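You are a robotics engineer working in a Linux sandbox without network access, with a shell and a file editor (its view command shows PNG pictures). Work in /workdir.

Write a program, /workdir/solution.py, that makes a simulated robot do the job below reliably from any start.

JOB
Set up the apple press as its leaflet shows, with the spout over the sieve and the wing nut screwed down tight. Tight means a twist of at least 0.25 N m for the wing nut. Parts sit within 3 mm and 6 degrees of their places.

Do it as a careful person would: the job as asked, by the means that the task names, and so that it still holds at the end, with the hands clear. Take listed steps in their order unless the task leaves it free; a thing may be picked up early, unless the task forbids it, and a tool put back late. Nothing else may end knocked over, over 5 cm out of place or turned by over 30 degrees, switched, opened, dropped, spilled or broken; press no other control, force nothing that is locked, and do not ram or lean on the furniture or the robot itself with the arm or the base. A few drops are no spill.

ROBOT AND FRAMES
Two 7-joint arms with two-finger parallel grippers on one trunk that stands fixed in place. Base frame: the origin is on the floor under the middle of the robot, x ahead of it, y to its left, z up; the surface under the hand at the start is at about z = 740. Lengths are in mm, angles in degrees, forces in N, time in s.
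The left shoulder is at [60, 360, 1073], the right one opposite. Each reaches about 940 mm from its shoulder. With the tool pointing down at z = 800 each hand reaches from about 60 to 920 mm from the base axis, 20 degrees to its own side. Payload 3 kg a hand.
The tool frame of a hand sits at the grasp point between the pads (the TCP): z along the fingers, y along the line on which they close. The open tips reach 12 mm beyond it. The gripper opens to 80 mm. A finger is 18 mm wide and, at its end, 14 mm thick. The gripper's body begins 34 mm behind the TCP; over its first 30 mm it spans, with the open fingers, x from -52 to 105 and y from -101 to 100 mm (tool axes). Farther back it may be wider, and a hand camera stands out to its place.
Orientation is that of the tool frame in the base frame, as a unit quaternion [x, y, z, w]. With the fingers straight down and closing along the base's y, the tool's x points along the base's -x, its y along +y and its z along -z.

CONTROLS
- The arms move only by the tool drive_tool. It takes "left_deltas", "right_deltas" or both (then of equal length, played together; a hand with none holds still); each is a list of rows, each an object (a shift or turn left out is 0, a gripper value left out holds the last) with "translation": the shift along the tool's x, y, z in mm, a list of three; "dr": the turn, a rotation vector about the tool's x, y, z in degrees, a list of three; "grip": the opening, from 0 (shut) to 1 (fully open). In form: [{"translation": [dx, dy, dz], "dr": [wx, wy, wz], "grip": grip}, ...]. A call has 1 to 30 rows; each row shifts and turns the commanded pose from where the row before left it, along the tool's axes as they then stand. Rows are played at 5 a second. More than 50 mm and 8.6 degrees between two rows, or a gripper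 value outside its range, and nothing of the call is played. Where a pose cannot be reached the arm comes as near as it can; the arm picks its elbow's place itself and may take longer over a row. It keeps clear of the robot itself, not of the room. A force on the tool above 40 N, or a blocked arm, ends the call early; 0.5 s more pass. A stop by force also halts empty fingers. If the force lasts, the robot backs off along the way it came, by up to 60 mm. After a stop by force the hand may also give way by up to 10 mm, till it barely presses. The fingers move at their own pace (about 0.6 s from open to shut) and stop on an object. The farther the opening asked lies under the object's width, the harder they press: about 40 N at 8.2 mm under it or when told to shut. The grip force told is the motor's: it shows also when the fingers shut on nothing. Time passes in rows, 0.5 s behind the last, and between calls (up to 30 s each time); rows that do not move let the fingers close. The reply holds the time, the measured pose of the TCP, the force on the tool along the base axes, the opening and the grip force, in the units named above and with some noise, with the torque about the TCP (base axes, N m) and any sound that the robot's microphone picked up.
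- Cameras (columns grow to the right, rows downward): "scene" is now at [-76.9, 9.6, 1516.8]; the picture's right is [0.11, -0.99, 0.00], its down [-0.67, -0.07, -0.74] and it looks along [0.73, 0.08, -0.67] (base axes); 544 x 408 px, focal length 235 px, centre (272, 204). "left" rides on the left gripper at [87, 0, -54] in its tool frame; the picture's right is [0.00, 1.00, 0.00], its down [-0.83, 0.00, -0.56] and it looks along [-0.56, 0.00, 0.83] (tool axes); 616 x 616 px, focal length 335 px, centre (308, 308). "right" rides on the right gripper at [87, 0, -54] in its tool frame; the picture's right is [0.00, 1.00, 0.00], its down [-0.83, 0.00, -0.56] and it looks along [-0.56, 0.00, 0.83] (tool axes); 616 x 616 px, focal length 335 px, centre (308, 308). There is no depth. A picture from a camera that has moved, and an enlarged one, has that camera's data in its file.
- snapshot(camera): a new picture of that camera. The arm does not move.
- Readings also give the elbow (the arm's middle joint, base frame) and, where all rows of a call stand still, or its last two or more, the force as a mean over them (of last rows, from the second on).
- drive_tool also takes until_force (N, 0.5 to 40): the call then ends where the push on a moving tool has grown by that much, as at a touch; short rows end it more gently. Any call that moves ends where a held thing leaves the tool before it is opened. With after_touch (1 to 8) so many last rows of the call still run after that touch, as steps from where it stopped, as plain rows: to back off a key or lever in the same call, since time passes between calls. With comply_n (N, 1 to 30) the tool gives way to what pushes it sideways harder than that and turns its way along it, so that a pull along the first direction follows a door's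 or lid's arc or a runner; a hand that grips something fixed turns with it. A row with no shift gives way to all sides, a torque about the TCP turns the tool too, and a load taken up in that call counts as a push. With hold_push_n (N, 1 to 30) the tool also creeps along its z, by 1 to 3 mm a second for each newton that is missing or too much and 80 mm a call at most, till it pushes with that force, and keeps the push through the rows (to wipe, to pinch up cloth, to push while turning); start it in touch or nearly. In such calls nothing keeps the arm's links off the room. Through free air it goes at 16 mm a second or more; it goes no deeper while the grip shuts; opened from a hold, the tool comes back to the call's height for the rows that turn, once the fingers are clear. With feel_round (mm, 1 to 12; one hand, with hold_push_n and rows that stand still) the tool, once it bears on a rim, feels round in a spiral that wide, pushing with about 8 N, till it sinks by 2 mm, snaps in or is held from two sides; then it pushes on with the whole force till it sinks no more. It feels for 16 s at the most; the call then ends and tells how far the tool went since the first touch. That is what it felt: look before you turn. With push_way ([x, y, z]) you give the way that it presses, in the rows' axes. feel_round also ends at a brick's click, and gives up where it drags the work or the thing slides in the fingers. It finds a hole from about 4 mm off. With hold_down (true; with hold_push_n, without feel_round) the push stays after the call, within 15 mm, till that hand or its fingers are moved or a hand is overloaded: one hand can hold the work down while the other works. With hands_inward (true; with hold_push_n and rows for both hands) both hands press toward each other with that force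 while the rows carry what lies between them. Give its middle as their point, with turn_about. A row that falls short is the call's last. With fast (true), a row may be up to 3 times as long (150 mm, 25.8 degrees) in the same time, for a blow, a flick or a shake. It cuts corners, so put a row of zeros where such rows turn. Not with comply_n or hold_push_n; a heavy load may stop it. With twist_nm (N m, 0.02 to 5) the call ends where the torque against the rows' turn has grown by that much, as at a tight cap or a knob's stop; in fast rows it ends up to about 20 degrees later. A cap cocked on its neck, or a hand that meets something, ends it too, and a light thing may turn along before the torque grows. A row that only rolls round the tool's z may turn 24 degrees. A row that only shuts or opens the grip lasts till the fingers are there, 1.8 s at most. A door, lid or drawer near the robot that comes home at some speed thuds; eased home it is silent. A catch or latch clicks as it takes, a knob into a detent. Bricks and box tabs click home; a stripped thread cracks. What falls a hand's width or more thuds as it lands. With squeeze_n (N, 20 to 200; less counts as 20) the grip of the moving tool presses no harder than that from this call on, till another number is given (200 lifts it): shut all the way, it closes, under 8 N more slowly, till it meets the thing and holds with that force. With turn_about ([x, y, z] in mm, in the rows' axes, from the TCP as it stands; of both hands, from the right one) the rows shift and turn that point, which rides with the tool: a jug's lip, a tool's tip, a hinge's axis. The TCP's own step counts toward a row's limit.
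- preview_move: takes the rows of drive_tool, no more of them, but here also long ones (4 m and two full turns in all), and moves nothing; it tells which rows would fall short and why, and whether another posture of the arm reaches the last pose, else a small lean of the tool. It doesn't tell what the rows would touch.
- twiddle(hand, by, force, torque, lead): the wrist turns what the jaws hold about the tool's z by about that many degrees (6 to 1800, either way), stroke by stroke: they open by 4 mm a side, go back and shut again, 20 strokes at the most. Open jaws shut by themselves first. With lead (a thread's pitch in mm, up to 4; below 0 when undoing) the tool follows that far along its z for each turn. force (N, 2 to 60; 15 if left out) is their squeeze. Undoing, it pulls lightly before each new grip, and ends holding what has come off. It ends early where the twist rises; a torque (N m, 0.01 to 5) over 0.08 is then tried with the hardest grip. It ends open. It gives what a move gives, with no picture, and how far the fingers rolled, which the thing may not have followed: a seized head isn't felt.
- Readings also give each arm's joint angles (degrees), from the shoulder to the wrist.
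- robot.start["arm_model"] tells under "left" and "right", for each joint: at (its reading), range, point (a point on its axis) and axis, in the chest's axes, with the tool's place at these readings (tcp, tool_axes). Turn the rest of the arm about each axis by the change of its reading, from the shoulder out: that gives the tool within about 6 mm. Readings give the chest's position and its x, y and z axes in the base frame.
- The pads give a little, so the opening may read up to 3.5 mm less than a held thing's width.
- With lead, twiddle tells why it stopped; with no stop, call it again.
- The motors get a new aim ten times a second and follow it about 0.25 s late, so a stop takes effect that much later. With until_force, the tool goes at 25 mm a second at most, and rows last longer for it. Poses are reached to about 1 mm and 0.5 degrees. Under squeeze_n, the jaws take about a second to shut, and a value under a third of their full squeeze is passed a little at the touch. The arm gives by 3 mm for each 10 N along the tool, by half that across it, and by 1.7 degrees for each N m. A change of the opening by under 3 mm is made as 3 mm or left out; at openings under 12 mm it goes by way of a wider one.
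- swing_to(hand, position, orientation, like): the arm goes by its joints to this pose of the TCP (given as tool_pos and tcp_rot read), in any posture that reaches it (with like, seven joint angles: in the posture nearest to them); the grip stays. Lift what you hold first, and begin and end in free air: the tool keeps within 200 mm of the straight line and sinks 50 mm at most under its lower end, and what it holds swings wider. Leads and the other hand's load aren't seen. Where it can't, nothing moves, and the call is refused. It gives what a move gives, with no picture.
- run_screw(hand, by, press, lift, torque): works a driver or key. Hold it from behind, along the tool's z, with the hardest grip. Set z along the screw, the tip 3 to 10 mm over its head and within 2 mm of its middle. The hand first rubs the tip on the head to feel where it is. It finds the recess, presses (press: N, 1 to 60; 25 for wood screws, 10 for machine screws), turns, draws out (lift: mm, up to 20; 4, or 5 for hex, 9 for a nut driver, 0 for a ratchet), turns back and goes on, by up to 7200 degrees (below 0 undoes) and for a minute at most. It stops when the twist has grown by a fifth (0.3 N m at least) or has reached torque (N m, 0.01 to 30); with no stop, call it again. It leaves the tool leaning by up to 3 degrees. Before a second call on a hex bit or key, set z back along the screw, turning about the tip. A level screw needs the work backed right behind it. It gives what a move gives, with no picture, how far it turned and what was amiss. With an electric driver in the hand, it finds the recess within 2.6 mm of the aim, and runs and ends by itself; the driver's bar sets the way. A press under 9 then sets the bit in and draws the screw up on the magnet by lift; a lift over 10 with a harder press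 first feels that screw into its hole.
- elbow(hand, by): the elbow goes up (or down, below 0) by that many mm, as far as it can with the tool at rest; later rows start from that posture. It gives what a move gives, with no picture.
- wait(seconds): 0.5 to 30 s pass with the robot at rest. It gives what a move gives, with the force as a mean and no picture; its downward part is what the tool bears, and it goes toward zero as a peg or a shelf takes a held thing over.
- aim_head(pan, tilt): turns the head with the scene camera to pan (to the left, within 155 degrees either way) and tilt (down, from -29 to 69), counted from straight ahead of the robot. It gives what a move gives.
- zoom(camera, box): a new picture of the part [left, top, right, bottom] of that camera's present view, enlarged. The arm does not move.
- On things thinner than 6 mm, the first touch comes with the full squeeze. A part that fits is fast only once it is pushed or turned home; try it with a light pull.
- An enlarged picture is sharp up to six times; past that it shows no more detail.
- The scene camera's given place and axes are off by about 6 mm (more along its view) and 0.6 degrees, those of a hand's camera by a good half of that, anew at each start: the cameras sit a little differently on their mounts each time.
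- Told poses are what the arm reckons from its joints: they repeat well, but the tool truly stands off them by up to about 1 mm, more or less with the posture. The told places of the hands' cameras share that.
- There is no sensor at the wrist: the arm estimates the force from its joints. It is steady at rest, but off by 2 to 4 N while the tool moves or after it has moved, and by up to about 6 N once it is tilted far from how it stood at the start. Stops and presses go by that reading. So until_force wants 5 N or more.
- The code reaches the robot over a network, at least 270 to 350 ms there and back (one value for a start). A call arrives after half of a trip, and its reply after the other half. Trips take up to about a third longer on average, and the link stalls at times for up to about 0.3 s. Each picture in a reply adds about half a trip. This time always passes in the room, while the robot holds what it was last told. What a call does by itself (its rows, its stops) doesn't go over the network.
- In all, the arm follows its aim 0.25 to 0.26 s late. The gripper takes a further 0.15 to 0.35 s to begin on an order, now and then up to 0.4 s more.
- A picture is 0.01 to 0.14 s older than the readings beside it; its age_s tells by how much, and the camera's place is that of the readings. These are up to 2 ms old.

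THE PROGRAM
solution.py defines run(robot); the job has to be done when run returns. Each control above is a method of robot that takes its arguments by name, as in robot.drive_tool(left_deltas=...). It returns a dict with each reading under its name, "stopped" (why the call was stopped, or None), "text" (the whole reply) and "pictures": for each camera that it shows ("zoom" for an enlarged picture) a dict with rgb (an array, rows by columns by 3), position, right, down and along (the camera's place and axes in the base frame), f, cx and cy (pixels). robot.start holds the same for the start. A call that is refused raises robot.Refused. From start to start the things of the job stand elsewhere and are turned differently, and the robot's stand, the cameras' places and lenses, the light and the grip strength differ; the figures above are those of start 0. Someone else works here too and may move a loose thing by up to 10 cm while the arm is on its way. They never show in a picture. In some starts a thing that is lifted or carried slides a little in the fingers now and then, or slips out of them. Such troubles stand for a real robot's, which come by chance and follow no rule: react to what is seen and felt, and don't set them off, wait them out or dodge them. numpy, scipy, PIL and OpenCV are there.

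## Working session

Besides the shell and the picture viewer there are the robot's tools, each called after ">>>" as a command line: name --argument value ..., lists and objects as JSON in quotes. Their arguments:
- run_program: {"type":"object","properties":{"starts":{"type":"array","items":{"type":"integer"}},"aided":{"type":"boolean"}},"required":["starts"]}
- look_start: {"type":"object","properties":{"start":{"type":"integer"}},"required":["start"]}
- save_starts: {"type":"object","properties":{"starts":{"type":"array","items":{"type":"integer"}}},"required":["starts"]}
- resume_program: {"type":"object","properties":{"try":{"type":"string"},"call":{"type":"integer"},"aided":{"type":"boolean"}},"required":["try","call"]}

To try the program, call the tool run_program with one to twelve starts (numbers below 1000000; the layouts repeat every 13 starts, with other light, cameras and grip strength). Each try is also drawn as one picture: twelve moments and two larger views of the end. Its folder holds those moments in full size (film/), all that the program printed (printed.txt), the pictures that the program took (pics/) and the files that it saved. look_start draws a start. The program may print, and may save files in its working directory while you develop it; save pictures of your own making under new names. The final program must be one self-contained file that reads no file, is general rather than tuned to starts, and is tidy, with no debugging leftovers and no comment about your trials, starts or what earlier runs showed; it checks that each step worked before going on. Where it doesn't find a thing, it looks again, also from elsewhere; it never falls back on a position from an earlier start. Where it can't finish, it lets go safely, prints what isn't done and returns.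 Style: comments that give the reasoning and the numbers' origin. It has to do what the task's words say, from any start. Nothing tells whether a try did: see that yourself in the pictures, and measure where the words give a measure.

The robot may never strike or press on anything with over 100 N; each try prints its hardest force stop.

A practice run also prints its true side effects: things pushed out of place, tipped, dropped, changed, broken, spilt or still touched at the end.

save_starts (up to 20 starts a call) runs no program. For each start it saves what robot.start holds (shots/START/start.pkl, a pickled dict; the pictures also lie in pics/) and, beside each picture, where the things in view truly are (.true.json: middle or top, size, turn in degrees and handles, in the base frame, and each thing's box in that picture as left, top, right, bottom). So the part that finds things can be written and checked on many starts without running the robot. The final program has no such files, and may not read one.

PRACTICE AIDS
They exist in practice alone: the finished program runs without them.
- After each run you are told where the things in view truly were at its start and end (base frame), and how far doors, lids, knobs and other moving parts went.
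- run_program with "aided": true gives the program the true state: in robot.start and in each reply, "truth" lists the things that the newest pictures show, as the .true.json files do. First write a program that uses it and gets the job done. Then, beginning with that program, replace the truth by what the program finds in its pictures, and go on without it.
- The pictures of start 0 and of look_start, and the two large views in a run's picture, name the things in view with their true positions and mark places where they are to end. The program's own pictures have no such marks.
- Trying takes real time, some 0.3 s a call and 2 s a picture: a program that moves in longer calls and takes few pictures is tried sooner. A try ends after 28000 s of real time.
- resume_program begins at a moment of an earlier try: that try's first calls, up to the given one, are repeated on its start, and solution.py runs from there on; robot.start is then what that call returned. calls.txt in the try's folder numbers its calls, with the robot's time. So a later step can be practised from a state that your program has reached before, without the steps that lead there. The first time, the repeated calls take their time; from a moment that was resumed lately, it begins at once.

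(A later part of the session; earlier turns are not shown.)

```bash
cd /workdir && sed -n 401,800p src/g_job.py
```

```text
        if len(strays) > 1 or strays and strays[0] not in things:
            return self.plan_aside(strays[0]), False
        fetch = not strays and step.kind is PAN and self.plan_fetch()
        if fetch:
            return fetch, False
        things, starts, ends, direct = strays or things, [], [], []
        for arm in self.arms:
            arrivals = self.arrivals(arm, things[0], step, GRASPS[step.kind.name])
            ends += arrivals
            for thing in things:
                departures = self.departures(arm, thing)
                starts += departures
                direct += self.joined(departures, arrivals)
        move = self.cheapest(direct)
        detour = self.plan_detour(starts, ends) if not move or move.cost > 4 else None
        if move and not (detour and detour.cost + 1 < move.cost):
            return move, True
        return detour or self.cheapest(map(self.plan_aside, things)) or self.cheapest(map(self.plan_clearing, things)), False

    def plan(self, step):
        """Like plan_step, but with free ways to the part and on to its goal."""
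        for _ in range(12):
            move, final = self.plan_step(step)
            if not move:
                break
            arm, thing, grasp = move.arm, move.thing, move.grasp
            start, opening = move.source @ grasp.pose, opening_for(grasp)
            end = raised(move.goal @ grasp.pose, step.over - step.drop if final else 45)
            load, q7 = apply(inv(grasp.pose), thing.kind.shape.skin[::4]), arm.chain.postures(start[None])[0][0, 6]
            if (find_route(arm, arm.pose, arm.reading("joint angles")[6], backed(start, grasp.back, self.lift_for(thing)),
                           max(opening, arm.opening), self.room())
                    and (not grasp.width or find_route(arm, raised(start, 30), q7, end, opening, self.room(thing), load))):
                return move, final
            self.mishaps[arm, id(grasp)] += 8
        if self.built and self.built[-1].kind is CAGE and any(map(self.over_stand, self.loose())):
            self.built.pop()  # what has sunk into the cage can be reached once the cage is off
        raise Trouble(f"no hand can get at a {step.kind.name}")


class Job(Planner):
    def __init__(self, robot):
        super().__init__(robot)
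        self.move, self.tight = None, False
        self.checks = 0  # how often the bag that went in last may still be looked at and trued up

    def approach(self, move):
        """Looks at the thing from above its grasp, and goes on to 4 mm short of the grasp, which it returns."""
        arm, thing, grasp = move.arm, move.thing, move.grasp
        height = self.lift_for(thing)
        self.travel(arm, backed(move.source @ grasp.pose, grasp.back, height), opening_for(grasp))
        pose, share = locate(thing.kind, move.source, [self.look(arm)], 6, 6, self.near(move.source, thing))
        if share < SEEN:
            raise Trouble(f"a {thing.kind.name} was not where it had been")
        thing.pose, tool = pose, pose @ grasp.pose
        last = [backed(tool, grasp.back), backed(tool, 4)] if grasp.back else [raised(tool, 4)]
        if arm.drive([backed(tool, grasp.back, height - 20), *last], until_force=TOUCH):
            raise Trouble(f"the fingers met something on their way to a {thing.kind.name}")
        return tool

    def close_on(self, move):
        arm, thing, grasp = move.arm, move.thing, move.grasp
        arm.drive([self.approach(move)], until_force=TOUCH)
        arm.drive([], opening=0, rest=1)
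        arm.held, arm.grasp, arm.grip = thing, grasp, inv(arm.pose) @ thing.pose
        if arm.opening > grasp.width + 4 or not self.measure_grip(arm, True):
            self.let_go(arm, thing.pose, self.lift_for(thing))
            raise Trouble(f"the fingers did not close on a {thing.kind.name} as they should")

    def take(self, move):
        arm, thing = move.arm, move.thing
        self.close_on(move)
        if arm.drive([raised(arm.pose, self.lift_for(thing) if self.over_stand(thing) else 30)], until_force=2 * TOUCH):
            raise Trouble(f"a {thing.kind.name} is stuck")

    def measure_grip(self, arm, closed_now=False):
        """Finds how the thing sits in the fingers, and tells whether it is seen there.  One picture says little
        about its distance, so the pose that was measured on the table counts until the picture plainly differs."""
        if not arm.holding:
            return False
        shape, shot = arm.held.kind.shape, self.shoot(arm)
        view, tool = self.view_of(arm, shot), shift(*arm.offset) @ shot.tool
        others = self.near(tool, arm.held)
        # Closing centres a thing and squares it to the pads; after that it can only slide and turn between them,
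        # and sag if it is held by a thin wall.
        sag = 1.0 if arm.grasp.width < 10 else 0.1
        spread = (0.12, 0.7, 0.12, 0.5, 0.2, 0.7) if closed_now else (0.12, 0.1, 0.12, sag, 0.3, sag)
        pose, share = fit(shape, tool @ arm.grip, [view], spread, others, tool)
        if share < 0.8:
            angles, slides = grid(span(21, 3), span(4.5 * sag, 1.5)), grid(span(12, 1.5), [0], span(12, 1.5))
            poses = [nudged(tool, np.r_[0, 0, 0, turned * tool[:3, 1] + sagged * unit(np.cross(tool[:3, 1], EZ))]) @ arm.grip
                     for turned, sagged in angles]
            slid = scan(shape, poses, slides @ tool[:3, :3].T, [view], 1.0, others,
                        0.002 * norm(angles)[:, None] + 0.004 * norm(slides))
            slid, better = fit(shape, slid, [view], (1, 0.3, 1, max(sag, 0.3), 2, max(sag, 0.3)), others, tool)
            better *= min(1.0, edge_count(shape, slid, [view], others) / max(edge_count(shape, pose, [view], others), 1) + 0.2)
            if better > share + 0.15:
                pose, share = slid, better
        if share > SEEN:
            arm.grip, arm.held.pose = inv(tool) @ pose, pose
        return share > SEEN

    def put(self, arm, goal, step):
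        """Brings the held thing to the goal, down to where the hand can let it go."""
        thing, name = arm.held, step.kind.name
        passing = 5.0 if step.kind in (BAG, BOARD) else 0.0  # half rounds keep their notches further off the spindle's tip

        def tool_at(height, aside=0.0):
            return raised(goal @ shift(y=aside), height) @ inv(arm.grip)

        def check_grip():
            if not self.measure_grip(arm):
                raise Trouble(f"a {name} is not seen in the fingers")
            held_as, end = arm.grasp._replace(pose=inv(arm.grip)), raised(goal, step.drop)
            if norm(difference(held_as.pose, arm.grasp.pose)) > 5 and not self.cheapest(
                    self.rate(arm, thing, [held_as], [end], step.over - step.drop, self.room(thing))):
                raise Trouble(f"a {name} has slid too far in the fingers")

        self.travel(arm, tool_at(step.over, passing))
        check_grip()
        if arm.drive([tool_at(step.over, passing), tool_at(step.entry, passing), tool_at(step.entry)], until_force=TOUCH):
            raise Trouble(f"a {name} met something on its way down")
        for miss in np.vstack([(0, 0), arc(1.0, count=4), arc(2.0, 22, 382, 8)]):
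            check_grip()
            arm.drive([shift(*miss) @ tool_at(step.entry)], rest=1)
            before, height = np.inf, step.entry
            while height < before - 20:  # what was stopped after a good way has only rubbed
                arm.drive([shift(*miss) @ tool_at(step.drop or -2.5)], until_force=TOUCH)
                before, height = height, (arm.pose @ arm.grip - goal)[2, 3]
                if height < step.drop + 1.5:
                    return
            arm.drive([raised(arm.pose, step.entry - height)], speed=10, rest=1)
        raise Trouble(f"a {name} would not go in")

    @staticmethod
    def let_go(arm, pose, lift, back=0.0):
        """Opens the fingers, and leaves the thing at this pose: along the fingers, then upward."""
        arm.held.pose, arm.held, back = pose, None, back or arm.grasp.back
        arm.drive([], opening=min(max(opening_for(arm.grasp), arm.opening + 6), FULL_OPENING), rest=2)
        if arm.drive([backed(arm.pose, back, height) for height in (0, lift)], until_force=TOUCH):
            raise Trouble("the fingers caught on something")

    def lay_down(self, arm, pose):
        """Sets the held thing on the table, with the hand as planned: one that has slid settles as it is let go."""
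        thing, tool = arm.held, pose @ arm.grasp.pose
        self.travel(arm, raised(tool, 45))
        self.measure_grip(arm)
        sunk = TABLE_Z - apply(tool @ arm.grip, thing.kind.shape.skin)[:, 2].min()
        arm.drive([raised(tool, sunk - 2.5)], until_force=TOUCH)
        self.let_go(arm, arm.pose @ arm.grip, LOOK_HEIGHT)
        self.see_resting(arm, thing, pose, 10)

    def drag(self, move):
        arm, thing = move.arm, move.thing
        if not arm.drive([raised(self.approach(move), -14)], until_force=TOUCH):
            raise Trouble(f"the fingers did not meet a {thing.kind.name}")
        arm.drive([move.goal @ inv(thing.pose) @ arm.pose], 8, 3, hold_push_n=6, push_way=(-arm.pose[2, :3]).tolist())
        thing.pose = move.goal
        arm.drive([raised(arm.pose, self.lift_for(thing))], speed=20, rest=1)
        self.see_resting(arm, thing, thing.pose, 25)

    def see_resting(self, arm, thing, pose, within):
        """Finds a thing that was just left on the table at about this pose."""
        thing.pose, share = locate(thing.kind, pose, [self.look(arm)], within, 2 * within, self.near(pose, thing))
        if share < 0.6 or lean_of(thing.kind, pose) > 5:
            self.search(thing)

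    @staticmethod
    def misfit(arm, pose, step):
        """How far a part is from its place, as a share of the 3 mm and 6 degrees that the task allows."""
        miss, middle = inv(arm.stand @ step.place) @ pose, step.kind.shape.middle
        turned = wrap(yaw_of(miss), step.kind.period) if step.kind not in (BEAKER, SIEVE, CAGE, PLATE, NUT) else 0
        return max(norm(apply(miss, middle) - middle) / 3, abs(turned) / 6, tilt_of(miss) / 6)

    def in_place(self, arm, pose, step):
        """A little is left for the error of measuring.  A bag that has sunk into the cage is trued up afterwards."""
        return pose is not None and self.misfit(arm, pose, step) < (2.5 if step.drop else 0.87)

    def measured(self, thing, views):
        """The pose of a part on the press, or None if it isn't seen.
        A block that has slid lengthwise still fits on its long edges, so the best fit round about is tried, too."""
        others = self.near(thing.pose, thing)
        expected, best = (fit(thing.kind.shape, T, views, (2, 2, 0.7, 1, 1, 3), others)
                          for T in (thing.pose, locate(thing.kind, thing.pose, views, 14, 12, others)[0]))
        pose, share = best if best[1] > expected[1] + 0.05 else expected
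        return pose if share > SEEN else None

    def accept(self, arm, thing, pose):
        """Counts the next step as done if the part, seen at this pose, is in its place."""
        step = STEPS[len(self.built)]
        if thing.kind is not step.kind or not self.in_place(arm, pose, step):
            return False
        self.built.append(thing)
        self.mishaps.clear()
        self.checks = 4 if thing.kind is BAG else 0
        return True

    def true_up(self):
        """Landing in the light pan may kick the first bag outward, and no finger fits beside it.  So the cage is taken
        by its empty side, slid against the bag by all its play, and brought back to the middle."""
        (cage, bag), (cage_step, bag_step) = self.built[-2:], STEPS[len(self.built) - 2:][:2]
        arm, views = self.look_around(cage.middle, cage.points)
        misfit = 0.0
        for thing, step in ((cage, cage_step), (bag, bag_step)):
            pose = self.measured(thing, views)
            if pose is not None:
                thing.pose, misfit = pose, max(misfit, self.misfit(arm, pose, step))
        self.checks = self.checks - 1 if misfit > 0.62 else 0
        move = self.checks and self.cheapest(m for hand in self.arms for m in self.departures(hand, cage))
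        if not move:
            self.checks = 0
            if misfit > 0.95:
                self.built.pop()  # it has to come out again
            return
        miss = (bag.middle - apply(arm.stand @ bag_step.place, BAG.shape.middle)) * (1, 1, 0)
        self.move, arm = move, move.arm
        self.close_on(move)
        centred = shift(*(arm.stand - cage.pose)[:2, 3]) @ cage.pose
        for goal in (shift(*-3.2 * unit(miss)) @ centred, centred):  # the cage has 2.8 of play, and the arm gives a little
            arm.drive([goal @ inv(arm.grip)], speed=2, rest=2)
        self.let_go(arm, centred, self.lift_for(cage))

    def advance(self):
        """Does the next move."""
        self.move = None
        for arm in self.arms:
            if arm.drift > 60:
                self.travel(arm, arm.home)
        if self.checks and [t.kind for t in self.built[-2:]] == [CAGE, BAG]:
            self.true_up()
            return
        if len(self.built) == len(STEPS):
            self.screw()
            return
        step = STEPS[len(self.built)]
        move, final = self.plan(step)
        self.move, arm, thing = move, move.arm, move.thing
        if not move.grasp.width:
            self.drag(move)
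        elif not final:
            self.take(move)
            self.lay_down(arm, move.goal)
        else:
            self.take(move)
            goal = raised(move.goal, -step.drop)
            self.put(arm, goal, step)
            if step.kind is NUT:  # it is held from the side, with one finger under its wing
                self.let_go(arm, goal, 0, BACK_OFF)
            else:
                self.let_go(arm, goal, step.over - step.drop)
            if not self.accept(arm, thing, self.measured(thing, [self.look(arm)])):
                raise Trouble(f"a {step.kind.name} does not seem to be in its place")

    def recover(self):
        """After a trouble: empties the hands, and looks again at the part that was handled and at the press."""
        for arm in self.arms:
            thing = arm.held
            if thing and not arm.holding:
                thing.pose, arm.held = arm.pose @ arm.grip, None
            elif thing:
                move = self.plan_landing(Move(0.0, arm, thing, arm.grasp, arm.pose @ inv(arm.grasp.pose), None))
                if not move:
                    raise Trouble(f"there is no room to put a {thing.kind.name} down")
                self.lay_down(arm, move.goal)
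        for thing in self.loose():
            if thing.pose is None or self.move and thing is self.move.thing:
                self.accept(self.search(thing), thing, thing.pose)
        self.inspect()

    def inspect(self):
        """Looks whether the parts that lie open on the press are still in their places.  One that is found
        elsewhere counts as loose again, and so do those of the later steps."""
        if not self.built:
            return
        arm, views = self.look_around(self.stand.pose[:3, 3], np.vstack([t.points for t in self.built] + [self.stand.points]))
        for k, (thing, step) in enumerate(zip(self.built, STEPS)):
            place = thing.pose
            shown, whole = (edge_count(thing.kind.shape, place, views, hiding) for hiding in (self.near(place, thing), ()))
            if shown > 0.5 * whole and not self.in_place(arm, self.measured(thing, views), step):
                try:
                    if not self.in_place(self.search(thing), thing.pose, step):
                        del self.built[k:]
                        return
                except Trouble:
                    print(f"A {thing.kind.name} can't be made out on the press, but is nowhere else.")
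                thing.pose = place

    def screw(self):
        """Runs the nut down with the half-open fingers as a spanner on its wings."""
        nut = self.built[-1]
        seat = self.stand.pose[2, 3] + NUT_SEAT

        def tool_at(arm, yaw, height):
            return flat_pose(*arm.stand[:2, 3], nut.pose[2, 3] + height, yaw) @ DOWN

        options = [(arm.chain.postures(tool_at(arm, yaw, 62)[None])[1][0], arm, yaw)
                   for arm in self.arms for yaw in yaw_of(nut.pose) + np.array([0, 180])]
        _, arm, yaw = min(options, key=lambda option: option[0])
        self.travel(arm, tool_at(arm, yaw, 62), 42)
        for _ in range(20):  # 10 mm at a pitch of 1.75 make twelve half turns
            if arm.free_roll[1] > 180:
                arm.roll(-180)
            expected = tool_at(arm, yaw_of(arm.pose @ DOWN), 0) @ DOWN
            pose, share = locate(NUT, expected, [self.look(arm)], 0, 90, self.near(expected, nut), rise=1.5)
            if share < SEEN:
                raise Trouble("the nut is not seen on the spindle")
            nut.pose = pose
            yaw = yaw_of(expected) + wrap(yaw_of(nut.pose) - yaw_of(expected), 180)
            if abs(yaw - yaw_of(expected)) > 15:
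                arm.drive([tool_at(arm, yaw, 62)])
            if arm.drive([tool_at(arm, yaw_of(arm.pose @ DOWN), 26)], until_force=TOUCH):
                raise Trouble("the fingers met the nut's wings")
            near_seat = nut.pose[2, 3] < seat + 2
            tight = arm.roll(arm.free_roll[0], 8 if near_seat else 24, twist_nm=0.42) and self.feels_tight(arm)
            arm.roll(-45)  # back to the middle between the wings
            arm.drive([raised(arm.pose, 36)])
            if tight:
                if nut.pose[2, 3] > seat + 4:
                    raise Trouble("the nut binds above its seat")
                self.tight = True
                return
        raise Trouble("the nut does not get tight")

    @staticmethod
    def feels_tight(arm):
        """Turns on by small steps until the twist is plain at rest.  Its reading wanders by 0.2 N m."""
        for _ in range(8):
            arm.roll(2, rest=1)
            if arm.reading("ft_torque")[2] > 0.55:
                return True
        return False

    def assemble(self):
        """Moves on until the nut is tight.  Gives up when the same trouble comes a fifth time at one step."""
        troubles, shaken = Counter(), False
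        for _ in range(5 * len(STEPS)):
            try:
                if shaken:
                    self.recover()
                shaken = False
                self.advance()
            except Trouble as trouble:
                shaken = True
                troubles[len(self.built), str(trouble)] += 1
                if max(troubles.values()) == 5:
                    raise
                print(f"Looking again: {trouble}.")
                if self.move:
                    self.mishaps[self.move.arm, id(self.move.grasp)] += 1
            if self.tight:
                return
        raise Trouble("too many moves were needed")

    def withdraw(self):
        """Leaves the hands empty and clear.  What is still held is lowered until it rests, and let go there."""
        for arm in sorted(self.arms, key=lambda a: not a.held):
            try:
                if arm.held and arm.holding:
                    arm.drive([raised(arm.pose, TABLE_Z - arm.pose[2, 3])], until_force=TOUCH)
                    self.let_go(arm, arm.pose @ arm.grip, LOOK_HEIGHT)
                arm.held = None
                self.follow_route(arm, arm.home)
            except Trouble as trouble:
                print(f"While withdrawing: {trouble}.")


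def run(robot):
    job = Job(robot)
    try:
        job.survey()
        job.assemble()
        print("The press is set up and the nut is tight.")
    except Trouble as trouble:
        undone = [f"placing a {step.kind.name}" for step in STEPS[len(job.built):]] + ["tightening the nut"]
        print(f"Giving up: {trouble}. Not done: {', '.join(undone)}.")
    job.withdraw()
```

```bash
cd /workdir && cat dev/mk.sh dev/build.py dev/x_log.py dev/x_run.py dev/t_det.py dev/lg.py; ls runs | tail -20; ls shots | head -50
```

```text
#!/bin/bash
# mk.sh tail [run call]
cd /workdir; cp dev/$1.py /tmp/tail.py
if [ -n "$2" ]; then f=$(ls /workdir/runs/$2*/state_$3.pkl); sed -i "s#^RESUME=None#RESUME='$f'#" /tmp/tail.py; fi
python3 dev/build.py dev/x_log.py /tmp/tail.py && python3 -m pyflakes solution.py 2>/dev/null | grep -v redefinition; python3 -c "import ast;ast.parse(open('solution.py').read())"
import sys,glob
def source(names=None):
    fs=sorted(glob.glob('/workdir/src/*.py'))
    if names: fs=[f for f in fs if f.split('/')[-1][0] in names]
    return ''.join(open(f).read() for f in fs)
if __name__=='__main__':
    s=source()
    for t in sys.argv[1:]: s+='\n'+open(t).read()
    open('/workdir/solution.py','w').write(s.rstrip()+'\n')
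import re,pickle,time,os,traceback
np.set_printoptions(precision=2,suppress=True,linewidth=200)
LOG=open('log.txt','w'); NCALL=[0]; JOB=[None]; TRUTH=[None]; os.makedirs('fits',exist_ok=True)
def log(*a): print(*a,file=LOG,flush=True)
_call=Link.call
def call(self,control,**k):
    r=_call(self,control,**k); NCALL[0]+=1
    side='left' if ('left_deltas' in k or 'left' in (k.get('camera'),k.get('hand'))) else 'right'
    for p in r.get('pictures',{}).values(): p['_n']=NCALL[0]
    if r.get('truth') and control in('snapshot','zoom'): TRUTH[0]=r['truth']; pickle.dump(r['truth'],open(f'fits/{NCALL[0]:04d}_truth.pkl','wb'))
    if control in('snapshot','zoom'): log(f"{NCALL[0]:4d} {control} {side} {k.get('box','')}"); return r
    o={a:b for a,b in k.items() if not a.endswith('deltas')}; R=self.readings
    log(f"{NCALL[0]:4d} t={R['clock']:.0f} {control[:5]} {side[0]} n={len(k.get(side+'_deltas',[]))} {o or ''} p={R[side+'_tool_pos']} F={R[side+'_wrist_force']} M={R[side+'_ft_torque']} o={R[side+'_opening']} g={R[side+'_grasp_force']} q7={R[side+'_joint angles'][6]} q={R[side+'_joint angles'][:3]}",'STOP '+r['stopped'][:70] if r.get('stopped') else '',['sound '+l for l in r['text'].split('\n') if re.search('sound|thud|heard|click|crack',l)] or '')
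    return r
Link.call=call
ALLK={k.name:k for k in (STAND,)+PARTS}
_fit=fit
def fit(shape,T,views,spread,others=(),frame=None,**k):
    X,share=_fit(shape,T,views,spread,others,frame,**k)
    name=[n for n,kk in ALLK.items() if kk.shape is shape]; name=name[0].split()[-1] if name else 'x'
    if len(views)==1:
        F=SAME if frame is None else frame; d=difference(X,T); d=np.r_[d[:3]@F[:3,:3],d[3:]@F[:3,:3]]
        log(f"     fit {name} share={share:.2f} d={d} at={X[:3,3]} yaw={yaw_of(X):.1f} tilt={tilt_of(X):.1f}")
        v=views[0]; im=np.clip(v.rgb-25,0,255).astype(np.uint8).copy()
        P,n,w,dr=outline(shape,X,v,others)
        for p,ww in zip(v.project(P),w): cv2.circle(im,tuple((p*16).astype(int)),12,(0,255,255) if ww>0.41 else (255,0,255),-1,cv2.LINE_AA,4)
        tag=f'fits/{NCALL[0]:04d}_{name}'; tag+='b' if os.path.exists(tag+'.jpg') else ''
        if NCALL[0]>43:
            cv2.imwrite(tag+'.jpg',im[::-1,::-1,::-1])
            pickle.dump(dict(pose=v.pose,f=v.f,centre=v.centre,free=np.packbits(v.free),X=X,T=T,frame=frame,share=share,others=[([n for n,kk in ALLK.items() if kk.shape is sh][0],P) for sh,P in others],pic=getattr(v,'pic',None)),open(tag+'.pkl','wb'))
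    return X,share
def save_state(job):
    st=dict(things=[(t.kind.name,t.pose) for t in job.things],built=[job.things.index(t) for t in job.built],move=job.move and (job.arms.index(job.move.arm),job.things.index(job.move.thing)),top=job.top,clutter=job.clutter,
        arms=[(a.mount,a.offset,a.stand,job.things.index(a.held) if a.held else None,a.grasp and tuple(a.grasp),a.grip) for a in job.arms],
        start=job.link.robot.start if False else START[0],readings={k:v for k,v in job.link.readings.items() if k not in('pictures','truth')},n=NCALL[0])
    pickle.dump(st,open(f'state_{NCALL[0]}.pkl','wb')); log('STATE',NCALL[0])
START=[None]
class Shim:
    def __init__(s,robot,start): s._r=robot; s.start=start
    def __getattr__(s,n): return getattr(s._r,n)
def load_state(robot,path):
    st=pickle.load(open(path,'rb')); START[0]=st['start']; NCALL[0]=st['n']
    job=Job(Shim(robot,st['start'])); job.link.readings.update(st['readings']); job.link.readings.update({k:v for k,v in robot.start.items() if k!='pictures'})
    job.things=[Thing(ALLK[n],T) for n,T in st['things']]; job.built=[job.things[k] for k in st['built']]
    if st['move']: job.move=Move(0,job.arms[st['move'][0]],job.things[st['move'][1]],None,None,None)
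    job.stand=job.things[0]; job.top,job.clutter=st['top'],st['clutter']
    for a,(m,o,s,h,g,gr) in zip(job.arms,st['arms']):
        a.mount,a.offset,a.stand,a.grip=m,o,s,gr; a.held=None if h is None else job.things[h]; a.grasp=g and Grasp(*g)
    return job
def wrap_method(name,before=None):
    f=getattr(Job,name)
    def g(self,*a,**k):
        if START[0] is None:
            START[0]=dict(self.link.robot.start); START[0]['pictures']={c:{**p,'rgb':np.zeros(p['rgb'].shape[:2]+(0,),np.uint8)} for c,p in START[0]['pictures'].items()}
        if before: before(self,*a,**k)
        try: return f(self,*a,**k)
        except Trouble as e:
            if not hasattr(e,'seen'): e.seen=1; log('TROUBLE',name,e)
            raise
    setattr(Job,name,g)
def gidx(m):
    for L in (ALL_GRASPS,PRESSES):
        for i,g in enumerate(L[m.thing.kind.name]):
            if g is m.grasp: return i
def lm(tag): return lambda s,m,*a,**k: log(f"== {tag} {m.thing.kind.name} {m.arm.side} g{gidx(m)} cost={m.cost:.1f} from {m.source[:3,3]} yaw {yaw_of(m.source):.0f} to {m.goal[:3,3]} yaw {yaw_of(m.goal):.0f} cpu={time.process_time():.0f}")
wrap_method('advance',lambda s,*a: save_state(s))
wrap_method('take',lm('take')); wrap_method('drag',lm('drag'))
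wrap_method('put',lambda s,arm,goal,*a: log('== put',goal[:3,3],round(yaw_of(goal),1)))
wrap_method('survey'); wrap_method('search',lambda s,t,*a: log('== search',t.kind.name))
_calibrate=calibrate
def calibrate(*a):
    r=_calibrate(*a); log('calib',difference(r[0],CAMERA),r[1][:3,3],yaw_of(r[1]),r[2]); return r

_drive=Arm.drive
def drive(self,poses,*a,**k):
    r=_drive(self,poses,*a,**k)
    if len(poses) and not r: log('     err',difference(self.pose,poses[-1]).round(1))
    return r
Arm.drive=drive

NPIC={}
_vi=View.__init__
def vi(self,picture,*a,**k):
    _vi(self,picture,*a,**k); self.pic=picture.get('_n'); self.raw=picture['rgb']
View.__init__=vi
wrap_method('screw',lambda s: (save_state(s),log('== screw')))
wrap_method('recover',lambda s: (save_state(s),log('== recover'))); wrap_method('inspect',lambda s: log('== inspect')); wrap_method('lay_down',lambda s,*a: log('== lay_down'))

_inp=Job.in_place
def in_place(self,arm,pose,step):
    if pose is None: log('!! verdict',step.kind.name,'not seen'); return False
    r=_inp(self,arm,pose,step); miss=inv(arm.stand@step.place)@pose; m=step.kind.shape.middle
    log('!! verdict' if not r else '   verdict',step.kind.name,r,(apply(miss,m)-m).round(1),round(wrap(yaw_of(miss),step.kind.period or 1),1),round(tilt_of(miss),1)); return r
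Job.in_place=in_place
_ff=find_fallen
def find_fallen(kind,views,spot,known,tilts):
    t=time.process_time(); r=_ff(kind,views,spot,known,tilts)
    log('!! fallen',kind.name,tilts[0],None if r[0] is None else (apply(r[0],kind.shape.middle),round(lean_of(kind,r[0]))),round(r[1],2),f'{time.process_time()-t:.0f}s'); return r
def dumpviews(views): return [(np.clip(v.raw,0,255),v.pose,v.f,v.centre,np.packbits(v.free)) for v in views]
_fa=Scene.find_at
def find_at(self,kind,spot,views,last):
    pickle.dump(dict(kind=kind.name,last=last,spot=spot,built=[0]*len(self.built),known=[(t.kind.name,t.pose) for t in self.things if t.pose is not None],truth=TRUTH[0],
        views=dumpviews(views)),open(f'find_{NCALL[0]}.pkl','wb'))
    r=_fa(self,kind,spot,views,last); log('!! find_at',kind.name,r is not None and (apply(r,kind.shape.middle),round(lean_of(kind,r)))); return r
Scene.find_at=find_at
_la=Scene.look_around; LAST=[None]
def look_around(self,*a): LAST[0]=_la(self,*a); return LAST[0]
Scene.look_around=look_around
_cf=Scene.confirm
def confirm(self,thing,pose):
    known=[(t.kind.name,t.pose) for t in self.things if t.pose is not None]; r=_cf(self,thing,pose); kind=thing.kind
    pickle.dump(dict(kind=kind.name,last=pose,spot=apply(pose,kind.shape.middle),known=known,truth=TRUTH[0],views=dumpviews(LAST[0][1])),open(f'conf_{NCALL[0]}.pkl','wb'))
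    tr=[t for t in TRUTH[0] or [] if kind.name.split()[-1] in t['name']]; tr=tr and min(tr,key=lambda t:norm(t['centre']-apply(pose,kind.shape.middle)))
    log('!! confirm',kind.name,bool(r) and (thing.middle,round(lean_of(kind,thing.pose)),thing.pose[2,:3]),'truth',tr and (tr['centre'],tr.get('tilt'))); return r
Scene.confirm=confirm
wrap_method('true_up',lambda s,*a: log('== true_up'))
RESUME=None
_run=run
def run(robot):
    try:
        if RESUME:
            job=load_state(robot,RESUME); job.assemble(); job.withdraw()
        else: _run(robot)
    except Exception:
        log(traceback.format_exc()); print(traceback.format_exc()[-300:])
    log('== end cpu',round(time.process_time()))
exec(open('/workdir/dev/common.py').read())
import build
_s=build.source().replace("    poses = []\n    for share, T in sorted(found","    DBG[:]=sorted([e[0] for e in found])[::-1]\n    poses = []\n    for share, T in sorted(found"); DBG=[]; exec(_s); KINDS.update(stand=STAND,pan=PAN,cage=CAGE,bag=BAG,board=BOARD,block=BLOCK,plate=PLATE,nut=NUT,sieve=SIEVE,beaker=BEAKER)
CAL=pickle.load(open('/workdir/dev/cal.pkl','rb'))
for f in SURVEYS[int(sys.argv[1])::int(sys.argv[2])]:
    truth,log,start=pickle.load(open(f,'rb')); tp=true_poses(truth)
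    L=[e for e in log if e['tag'] in('survey','stand')]
    views=[hand_view(e['pic'],shift(*CAL[f,e['side']][2])@told_tool(e['pic']),CAL[f,e['side']][0],80) for e in L]
    views=[v for v,e in zip(views,L) if e['tag']=='survey']
    known=[(STAND.shape,CAL[f,'left'][1])]; t=time.time(); s=''; top=table_map(views)
    for kind in PARTS:
        r=detect(kind,views,top,known,kind.count); known+=[(kind.shape,T) for T in r]
        e=np.array([perr(kind,T,tp) for T in r]).reshape(-1,3); sc=np.r_[DBG,0,0,0,0,0]
        bad=len(r)<kind.count or np.abs(e).max()>2.5
        s+=f" {kind.name.split()[-1]} {sc[kind.count-1]:.2f}/{sc[kind.count]:.2f}"+(f" !!{e.round(1).tolist()}" if bad else '')
    print(f[-13:-11],s,round(time.time()-t,1),flush=True)
import sys,re,glob
# usage: lg.py folder [from] [to] [level]   level 0: events only, 1: + fits and stops, 2: all
d=glob.glob(f'/workdir/runs/{sys.argv[1]}*/log.txt')
a,b,lv=([int(x) for x in sys.argv[2:]]+[0,99999,0][len(sys.argv)-2:])
for f in sorted(d):
    n=0; print('#',f.split('/')[-2])
    for l in open(f):
        m=re.match(r' *(\d+) ',l)
        if m: n=int(m[1])
        if not a<=n<=b: continue
        l=l.rstrip()
        if re.match(r'(stand|drip|cage|pulp|half|block|pressure|wing|sieve|beaker|STATE)',l): continue
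        if m:
            if 'snapshot' in l or 'zoom' in l: continue
            if lv<2 and not (lv==1 and ('STOP' in l or 'sound' in l)): continue
            if lv<3: l=re.sub(r'M=\[[^]]*\] | q7=\S+ q=\[[^]]*\]| q7=\S+| g=\S+','',l)
            l=re.sub(r'STOP stopped in row (\d+) \(\w+ hand\):(.{0,22}).*? *(\{|$)',r'STOP\1\2 \3',l).replace("{'until_force': 7.0}",'u').replace('drive ','')
        elif l.startswith('     err'):
            if lv<2: continue
        elif l.startswith('     fit'):
            if lv<1 and float(re.search(r'share=(\S+)',l)[1])>0.55: continue
            if n<44: continue
            l=f'{n:4d}'+l[4:]
        elif l.startswith(('==','TROUBLE','!!')): l=f'{n} '+l
        print(re.sub(r'  +',' ',l).replace(', ',',')[:230])
024_start45
024_start46
025_start46
026_start46
027_start46
028_start46
029_start46
030_start46
031_start46
032_start46
033_start46
034_start26
034_start27
034_start28
034_start30
034_start32
034_start33
034_start34
034_start35
035_start46
0
1
10
11
12
13
14
15
16
17
18
19
2
20
21
22
23
24
25
26
3
32
39
4
5
52
6
7
8
9
```

```bash
cd /workdir && cat dev/kinfall.py dev/why.py dev/kin.py dev/common.py dev/endcheck.py
```

```text
# kinfall.py count kinds...
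__name__='x'; exec(open('/workdir/dev/kin.py').read())
for name in sys.argv[2:]:
    kind=KINDS[name]; k=[s.kind for s in STEPS].index(kind); tally=Counter()
    for n in range(int(sys.argv[1])):
        job=make(n); rng=np.random.default_rng(n+100*k)
        for s in STEPS[:k]:
            t=[t for t in job.loose() if t.kind is s.kind][0]; t.pose=job.stand.pose@s.place; job.built.append(t)
        thing=[t for t in job.loose() if t.kind is kind][0]; tree=cKDTree(job.room(thing).points[:,:2]); a,b=thing.middle,job.stand.middle; room=job.room()
        for _ in range(300):
            R=np.eye(4); R[:3,:3]=Rotation.random(random_state=rng).as_matrix(); T=righted(kind,toppled(kind,toppled(kind,R)))
            if lean_of(kind,T)<22: continue
            spot=(a+(b-a)*rng.uniform(0,.7))[:2]+rng.normal(0,50,2)
            thing.pose=job.landings(kind,T,[spot])[rng.integers(12)]
            if tree.query(thing.points[::5,:2])[0].min()>12 and room.inside_edge(thing.points[::9]).min()>0: break
        else: print(name,n,'none'); continue
        job.plan_fetch=lambda:None
        first=f"{lean_of(kind,thing.pose):.0f} y{thing.pose[2,1]:.1f} d{min(norm((thing.middle-a.shoulder)[:2]) for a in job.arms):.0f}"; res='many'; t=time.time()
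        for _ in range(7):
            try: job.advance()
            except Trouble as e: res='FAIL '+str(e); break
            if thing in job.built: res='ok'; break
        tally[res]+=1; print(name,n,first,res,f'{time.time()-t:.0f}s',*[o for o in job.out if 'trueup' not in o],flush=True)
# why.py kind: for each steady attitude, the grasps that are free of the thing and the table (no arm)
exec(open('/workdir/dev/common.py').read())
for name in sys.argv[1:]:
    kind=KINDS[name]; rng=np.random.default_rng(0); A={}
    for _ in range(80):
        R=np.eye(4); R[:3,:3]=Rotation.random(random_state=rng).as_matrix(); T=righted(kind,toppled(kind,toppled(kind,R)))
        key=(round(lean_of(kind,T)/8)*8,)+(() if kind.period<90 else tuple((np.abs(T[2,:3])*(1,np.sign(T[2,1]),np.sign(T[2,2]))*2).round()/2+0.))
        A.setdefault(key,[T,0])[1]+=1
    for key,(T,n) in sorted(A.items()):
        if n<3: continue
        P=Planner.landings(kind,T,[(600,0)])[0]; room=Room(apply(P,kind.shape.skin)); ok=[]
        for i,g in enumerate(ALL_GRASPS[kind.name]):
            X=P@g.pose
            if X[2,2]<-0.49 and room.air_on_way(X,g,90): ok.append(f"{g.width:g}{'s' if g.back else ''}@{apply(g.pose,(0,0,3)).round().astype(int).tolist()}:{np.degrees(np.arccos(-X[2,2]))*np.sign(X[2,0]):.0f}".replace(' ',''))
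        print(name,key[0],T[2,:3],n,len(ok),*ok[::1+len(ok)//9])
# kinematic dry run of the planner: kin.py first last [random]
exec(open('/workdir/dev/common.py').read())
class Mock:
    def __init__(s,start): s.start=start; s.job=None; s.rows=0
    def arm(s,k): return [a for a in s.job.arms if a.side+'_deltas' in k][0]
    def drive_tool(s,**k):
        a=s.arm(k); T=a.pose; q7=a.reading('joint angles')[6]; o=a.opening; P=[]
        for r in k[a.side+'_deltas']:
            T=T@shift(*r.get('translation',(0,0,0)))@turn(np.array(r.get('dr',(0,0,0)),float)); P.append(T); o=r['grip']*80 if 'grip' in r else o; s.rows+=1
        if o==0 and s.job.move: o=s.job.move.grasp.width
        q,st=a.chain.postures(np.array(P)); q[:,6]=np.unwrap(np.r_[q7,q[:,6]],period=360)[1:]
        stop='touch' if s.job.move and not s.job.move.grasp.width and 'until_force' in k and len(P)==1 else None
        return {a.side+'_tool_pos':T[:3,3],a.side+'_tcp_rot':Rotation.from_matrix(T[:3,:3]).as_quat(),a.side+'_opening':o,a.side+'_joint angles':q[-1],'stopped':stop}
Arm.raise_elbow=Arm.regain_posture=lambda s:None
def locate(kind,T,*a,**k): return T,1.0
class Dry(Job):
    def look(s,arm): return None
    def measure_grip(s,*a): return True
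    def measured(s,thing,views): return thing.pose if not s.checks or s.checks<4 or thing.kind is not BAG else thing.pose
    def look_around(s,*a): return s.arms[0],[]
    def true_up(s):
        s.checks=0; m=s.cheapest(m for hand in s.arms for m in s.departures(hand,s.built[-2])); s.out.append(f'trueup {m and round(m.cost,1)}')
    def search(s,thing):
        if lean_of(thing.kind,thing.pose)>1:
            m=thing.middle; T=righted(thing.kind,toppled(thing.kind,thing.pose)); s.out.append(f'->{lean_of(thing.kind,T):.0f}')
            if lean_of(thing.kind,T)<4: T=flat_pose(0,0,0,yaw_of(T@inv(thing.kind.rest)))@thing.kind.rest
            thing.pose=s.landings(thing.kind,T,[m[:2]])[0]
        return s.arms[0]
    def inspect(s): pass
    def screw(s): s.tight=True
    def plan(s,step):
        t=time.time(); m,final=super().plan(step); t=time.time()-t
        if len(s.out)>14: raise KeyboardInterrupt
        if any(v>7 for v in s.mishaps.values()): s.out.append('noroute%d'%sum(v>7 for v in s.mishaps.values()))
        if m and (not final or m.cost>4): s.out.append(f"{'' if final else 'aside-' if m.grasp.width else 'drag-'}{m.thing.kind.name.split()[-1]}@{len(s.built)}:{m.arm.side[0]}{m.cost:.1f}/{m.grasp.cost:.1f}"+(f"({t:.0f}s)" if t>6 else ''))
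        return m,final
def make(n,random=False):
    f=SURVEYS[n%13]; truth,log,start=pickle.load(open(f,'rb')); robot=Mock(start); job=Dry(robot); robot.job=job; job.out=[]
    job.top,job.clutter=pickle.load(open(f[:-4]+'_clutter.pkl','rb'))
    tp=true_poses(truth); job.things=[Thing(KINDS[k],T) for k,T in sorted(tp,key=lambda e:e[0]!='stand')]; job.stand=job.things[0]
    job.layout=int(f.split('start')[1].split('/')[0])%13
    for a in job.arms: a.stand=job.stand.pose; a.drive([a.home])
    if random:
        rng=np.random.default_rng(n); inside=ndimage.distance_transform_edt(np.pad(job.top,1))[1:-1,1:-1]*CELL
        for t in job.things[1:]*2:
            tree=cKDTree(job.room(t).points[:,:2]); c=t.middle; old=t.pose
            for _ in range(60):
                t.pose=shift(*c[:2]+rng.uniform(-130,130,2))@turn(rng.uniform(0,360)*EZ)@shift(*-c[:2])@old; p=t.points[::7,:2]
                ij=np.clip(((p-(AREA[0][0],AREA[1][0]))/CELL).astype(int),0,np.array(inside.shape)-1)
                far=780 if t.kind in(BEAKER,SIEVE,PLATE) else 900
                if tree.query(p)[0].min()>28 and inside[tuple(ij.T)].min()>15 and min(norm((t.middle-a.shoulder)[:2]) for a in job.arms)<far and t.middle[0]>490: break
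            else: t.pose=old
    return job
if __name__=='__main__':
    import builtins
    for n in range(int(sys.argv[1]),int(sys.argv[2])):
        job=make(n,len(sys.argv)>3); t=time.time(); msgs=Counter(); print=lambda s:msgs.update([f"{len(job.built)}{s[14:]}"])
        try: job.assemble(); res='ok'
        except (Trouble,KeyboardInterrupt) as e:
            res='FAIL '+' '.join(f"{t.middle[:2].round()} d{min(norm((t.middle-a.shoulder)[:2]) for a in job.arms):.0f} r{wrap(yaw_of(t.pose)-heading(t.middle-min(job.arms,key=lambda a:norm(t.middle-a.shoulder)).shoulder)):.0f}" for t in job.loose() if t.kind is STEPS[len(job.built)].kind)
        builtins.print(n,f'L{job.layout}',res,f"{time.time()-t:.0f}s rows {job.link.robot.rows}",*job.out[:9],dict(msgs) or '',flush=True)
import sys; sys.path.insert(0,'/workdir/dev')
from build import source
exec(compile(source(),'src','exec'))
import pickle,glob,json,time
from PIL import Image
np.set_printoptions(precision=2,suppress=True,linewidth=170)
def tile(L,out='/tmp/m.png',cols=3,size=None):
    if size: L=[cv2.resize(np.ascontiguousarray(i),(size,size*i.shape[0]//i.shape[1]),interpolation=cv2.INTER_AREA) for i in L]
    cols=min(cols,len(L)); h=max(i.shape[0] for i in L); w=max(i.shape[1] for i in L)
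    W=np.zeros((h*((len(L)+cols-1)//cols),w*cols,3),np.uint8)
    for k,i in enumerate(L): W[h*(k//cols):h*(k//cols)+i.shape[0],w*(k%cols):w*(k%cols)+i.shape[1]]=i
    Image.fromarray(W).save(out)
def toolpose(r,h): return pose_of(Rotation.from_quat(r[h+'_tcp_rot']).as_matrix().T,r[h+'_tool_pos'])
NAMES={'press stand':'stand','juice beaker':'beaker','juice sieve':'sieve','drip pan':'pan','slatted cage':'cage','apple pulp bag':'bag','half-moon board':'board','pressing block':'block','pressure plate':'plate','wing nut':'nut'}
def true_poses(truth):
    out=[]
    for t in truth:
        n=NAMES.get(t['name']); 
        if not n: continue
        x,y,_=t['centre']; yaw=t['yaw']; z=t['foot_top_z'][0]
        T={'stand':flat_pose(x,y,z,yaw+90)@shift(30),'pan':flat_pose(x,y,z,yaw-90)@shift(-10.5),'bag':flat_pose(x,y,z,yaw)@shift(0,-27),'board':flat_pose(x,y,z,yaw)@shift(0,-27.3),
           'nut':flat_pose(x,y,z+15,yaw-180)@turn(-90*EX)@shift(0,0,-20)}.get(n,flat_pose(x,y,z,yaw))
        out.append((n,T))
    return out
SURVEYS=sorted(glob.glob('/workdir/runs/01[12]_start*/survey.pkl'))
def draw(view,things,rgb,scale=1):
    im=cv2.resize(np.ascontiguousarray(rgb),None,fx=scale,fy=scale,interpolation=cv2.INTER_CUBIC)
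    for sh,T in things:
        P,n,w,d=outline(sh,T,view,[t for t in things if t[1] is not T])
        for p,ww in zip((view.project(P)+.5)*scale-.5,w): cv2.circle(im,tuple((p*16).astype(int)),14,(0,255,255) if ww>0.41 else (255,0,255),-1,cv2.LINE_AA,4)
    return im[::-1,::-1]
def told_tool(p): return pose_of([p['right'],p['down'],p['along']],p['position'])@inv(CAMERA)
KINDS=dict(stand=STAND,pan=PAN,cage=CAGE,bag=BAG,board=BOARD,block=BLOCK,plate=PLATE,nut=NUT,sieve=SIEVE,beaker=BEAKER)
def perr(kind,T,tp):
    d=min((difference(T,X) for n,X in tp if KINDS[n] is kind),key=lambda d:norm(d[:3])); 
    return np.r_[d[:2],wrap(d[5],kind.period) if kind.period else 0]
# end state from the last truth seen in a run (aided), relative to the stand
import sys,re
```

```bash
cd /workdir && export OMP_NUM_THREADS=1; (timeout 550 python3 dev/t_det.py 0 1 > /tmp/det.txt 2>&1 &) ; timeout 550 python3 dev/kin.py 0 13; cat /tmp/det.txt
```

```text
0 L0 ok 62s rows 1347 aside-cage@2:r0.9/0.5(9s) drag-block@2:r3.9/0.5 drag-block@2:r23.1/0.3(8s) drag-block@2:r3.6/0.3(8s) trueup 0.8 aside-board@7:r2.7/0.5 
1 L1 ok 34s rows 1133 trueup 0.8 {'7 the left hand has no free way.': 1}
2 L3 ok 31s rows 1105 trueup 0.7 aside-bag@5:l4.3/3.2 
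3 L10 ok 31s rows 1224 aside-pan@2:l2.1/0.0 trueup 0.7 aside-bag@5:l5.1/3.2 
4 L12 ok 27s rows 1032 trueup 0.7 
5 L2 ok 29s rows 1073 trueup 0.8 
6 L7 ok 39s rows 1226 drag-block@2:l4.9/0.5(8s) trueup 0.8 aside-block@11:l3.5/0.1 
7 L9 ok 43s rows 1228 noroute1 aside-pan@2:l2.1/0.0(9s) noroute1 trueup 0.8 aside-board@7:r1.6/0.2 
8 L11 ok 33s rows 1120 trueup 0.8 aside-bag@5:l1.9/0.3 
9 L5 ok 41s rows 1152 trueup 0.8 aside-board@7:r2.9/0.5 aside-nut@13:l2.1/0.2 
10 L4 ok 46s rows 1073 trueup 0.8 drag-block@11:r2.2/1.0 
11 L6 ok 46s rows 1066 drag-block@2:l21.1/0.8(8s) drag-block@2:l2.3/0.3(8s) trueup 0.8 
12 L8 ok 38s rows 1116 trueup 0.8 
t0  pan 0.79/0.03 cage 0.88/0.08 bag 0.90/0.47 board 0.78/0.19 block 0.67/0.08 plate 0.76/0.05 nut 0.78/0.32 sieve 0.74/0.12 beaker 0.68/0.07 4.3
t1  pan 0.59/0.03 cage 0.84/0.02 bag 0.62/0.07 board 0.68/0.17 block 0.74/0.15 plate 0.72/0.08 nut 0.69/0.33 sieve 0.59/0.21 beaker 0.54/0.09 4.2
t3  pan 0.69/0.01 cage 0.67/0.10 bag 0.75/0.36 board 0.72/0.14 block 0.58/0.17 !![[-0.7, 0.1, -0.1], [-0.9, -0.6, -0.3], [-0.1, -0.3, 0.4], [-2.6, 0.1, 0.3]] plate 0.64/0.10 nut 0.74/0.20 sieve 0.53/0.16 beaker 0.61/0.00 4.4
10  pan 0.76/0.03 cage 0.70/0.03 bag 0.72/0.37 board 0.76/0.11 block 0.70/0.30 plate 0.61/0.12 nut 0.78/0.19 sieve 0.78/0.12 beaker 0.70/0.02 4.3
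12  pan 0.69/0.01 cage 0.78/0.05 bag 0.74/0.33 board 0.85/0.10 block 0.53/0.25 plate 0.65/0.06 nut 0.68/0.21 sieve 0.69/0.10 beaker 0.73/0.03 4.6
15  pan 0.63/0.02 cage 0.86/0.04 bag 0.71/0.37 board 0.85/0.14 block 0.72/0.27 plate 0.72/0.00 nut 0.66/0.26 sieve 0.59/0.08 beaker 0.52/0.08 4.5
20  pan 0.74/0.02 cage 0.82/0.05 bag 0.84/0.64 board 0.79/0.12 block 0.66/0.46 plate 0.74/0.08 nut 0.60/0.24 sieve 0.75/0.10 beaker 0.72/0.14 4.4
22  pan 0.67/0.02 cage 0.59/0.02 bag 0.64/0.55 board 0.73/0.13 block 0.58/0.36 !![[0.0, 1.8, 0.1], [-0.1, 2.1, -0.1], [0.6, 2.0, 0.1], [0.3, 3.3, 0.1]] plate 0.73/0.00 nut 0.68/0.21 sieve 0.68/0.10 beaker 0.59/0.11 4.4
24  pan 0.74/0.71 cage 0.88/0.08 bag 0.74/0.39 board 0.83/0.12 block 0.85/0.11 plate 0.76/0.14 nut 0.67/0.22 sieve 0.74/0.18 beaker 0.60/0.15 4.5
31  pan 0.71/0.02 cage 0.64/0.04 bag 0.92/0.34 board 0.81/0.14 block 0.78/0.38 plate 0.78/0.00 nut 0.75/0.24 sieve 0.71/0.16 beaker 0.72/0.02 4.8
t4  pan 0.64/0.02 cage 0.71/0.14 bag 0.85/0.34 board 0.81/0.20 block 0.65/0.22 plate 0.73/0.06 nut 0.58/0.19 sieve 0.65/0.10 beaker 0.54/0.03 4.8
t6  pan 0.76/0.11 cage 0.72/0.03 bag 0.79/0.32 board 0.64/0.17 block 0.55/0.33 plate 0.57/0.14 nut 0.85/0.23 sieve 0.76/0.14 beaker 0.82/0.15 4.8
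t8  pan 0.54/0.02 cage 0.66/0.05 bag 0.62/0.49 board 0.68/0.22 block 0.62/0.23 plate 0.64/0.00 nut 0.47/0.23 sieve 0.49/0.07 beaker 0.49/0.09 4.7
```

```bash
cd /workdir && cat dev/t_sag.py; ls runs/034_start30 | head -30; ls runs/034_start30/pics | head -8; ls runs/034_start30/fits | grep pan
```

```text
# in-hand measurements against the truth
__name__='x'; exec(open('/workdir/dev/edges.py').read())
class A:
    holding=True; offset=np.zeros(3)
class J(Job):
    def __init__(s): pass
    def shoot(s,arm): return Shot(None,s.tool,0)
    def view_of(s,arm,shot): return s.view
    def near(s,*a): return s.others
for name in sys.argv[1:]:
  kind=KINDS[name]; R=[]
  for run in sorted(glob.glob('/workdir/runs/034*'))+sorted(glob.glob('/workdir/runs/024*')):
    ref=None
    for f in sorted(glob.glob(run+f'/fits/*_{name}.pkl')):
        d=pickle.load(open(f,'rb'))
        if d['frame'] is None: ref=None; continue
        d,v,o=load_fit(f); tool=d['frame']; j=J(); j.tool,j.view,j.others=tool,v,o
        a=A(); a.held=Thing(kind); a.grasp=Grasp(None,5 if name in('pan','cage') else 30,0,0); a.grip=inv(tool)@d['T'] if ref is None else ref
        ok=j.measure_grip(a,ref is None); ref=a.grip; X=tool@ref; m=apply(X,kind.shape.middle)
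        tr=[t for t in pickle.load(open(f.rsplit('_',1)[0]+'_truth.pkl','rb')) if NAMES.get(t['name'])==name]
        if not tr: continue
        tr=min(tr,key=lambda t:norm(m-t['centre'])); e=m-tr['centre']; yaw=wrap(yaw_of(X)-tr['yaw']+(90 if name=='pan' else 0),kind.period) if name in('pan','bag','board','block') else 0
        R.append(np.r_[e,yaw])
        if norm(e)>2 or abs(yaw)>2.5 or not ok: print(f"{run[18:]}:{f.split('/')[-1][:4]} tilt {tr['tilt']} {tilt_of(X):.1f} {ok} {e.round(1)} yaw {yaw:.1f}")
  r=np.array(R); print(name,len(r),'median',np.median(np.abs(r),0),'p90',np.percentile(np.abs(r),90,0))
calls.txt
film
film.png
fits
log.txt
pics
printed.txt
solution.py
state_100.pkl
state_118.pkl
state_136.pkl
state_153.pkl
state_170.pkl
state_187.pkl
state_204.pkl
state_222.pkl
state_239.pkl
state_247.pkl
state_263.pkl
state_280.pkl
state_298.pkl
state_44.pkl
state_60.pkl
state_76.pkl
000_left.json
000_left.png
000_right.json
000_right.png
000_scene.json
000_scene.png
005_left.json
005_left.png
0044_pan.jpg
0044_pan.pkl
0044_panb.jpg
0044_panb.pkl
0078_pan.jpg
0078_pan.pkl
0082_pan.jpg
0082_pan.pkl
0082_panb.jpg
0082_panb.pkl
0085_pan.jpg
0085_pan.pkl
0085_panb.jpg
0085_panb.pkl
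0087_pan.jpg
0087_pan.pkl
0087_panb.jpg
0087_panb.pkl
0091_pan.jpg
0091_pan.pkl
0091_panb.jpg
0091_panb.pkl
0095_pan.jpg
0095_pan.pkl
0095_panb.jpg
0095_panb.pkl
0100_pan.jpg
0100_pan.pkl
0100_panb.jpg
0100_panb.pkl
```

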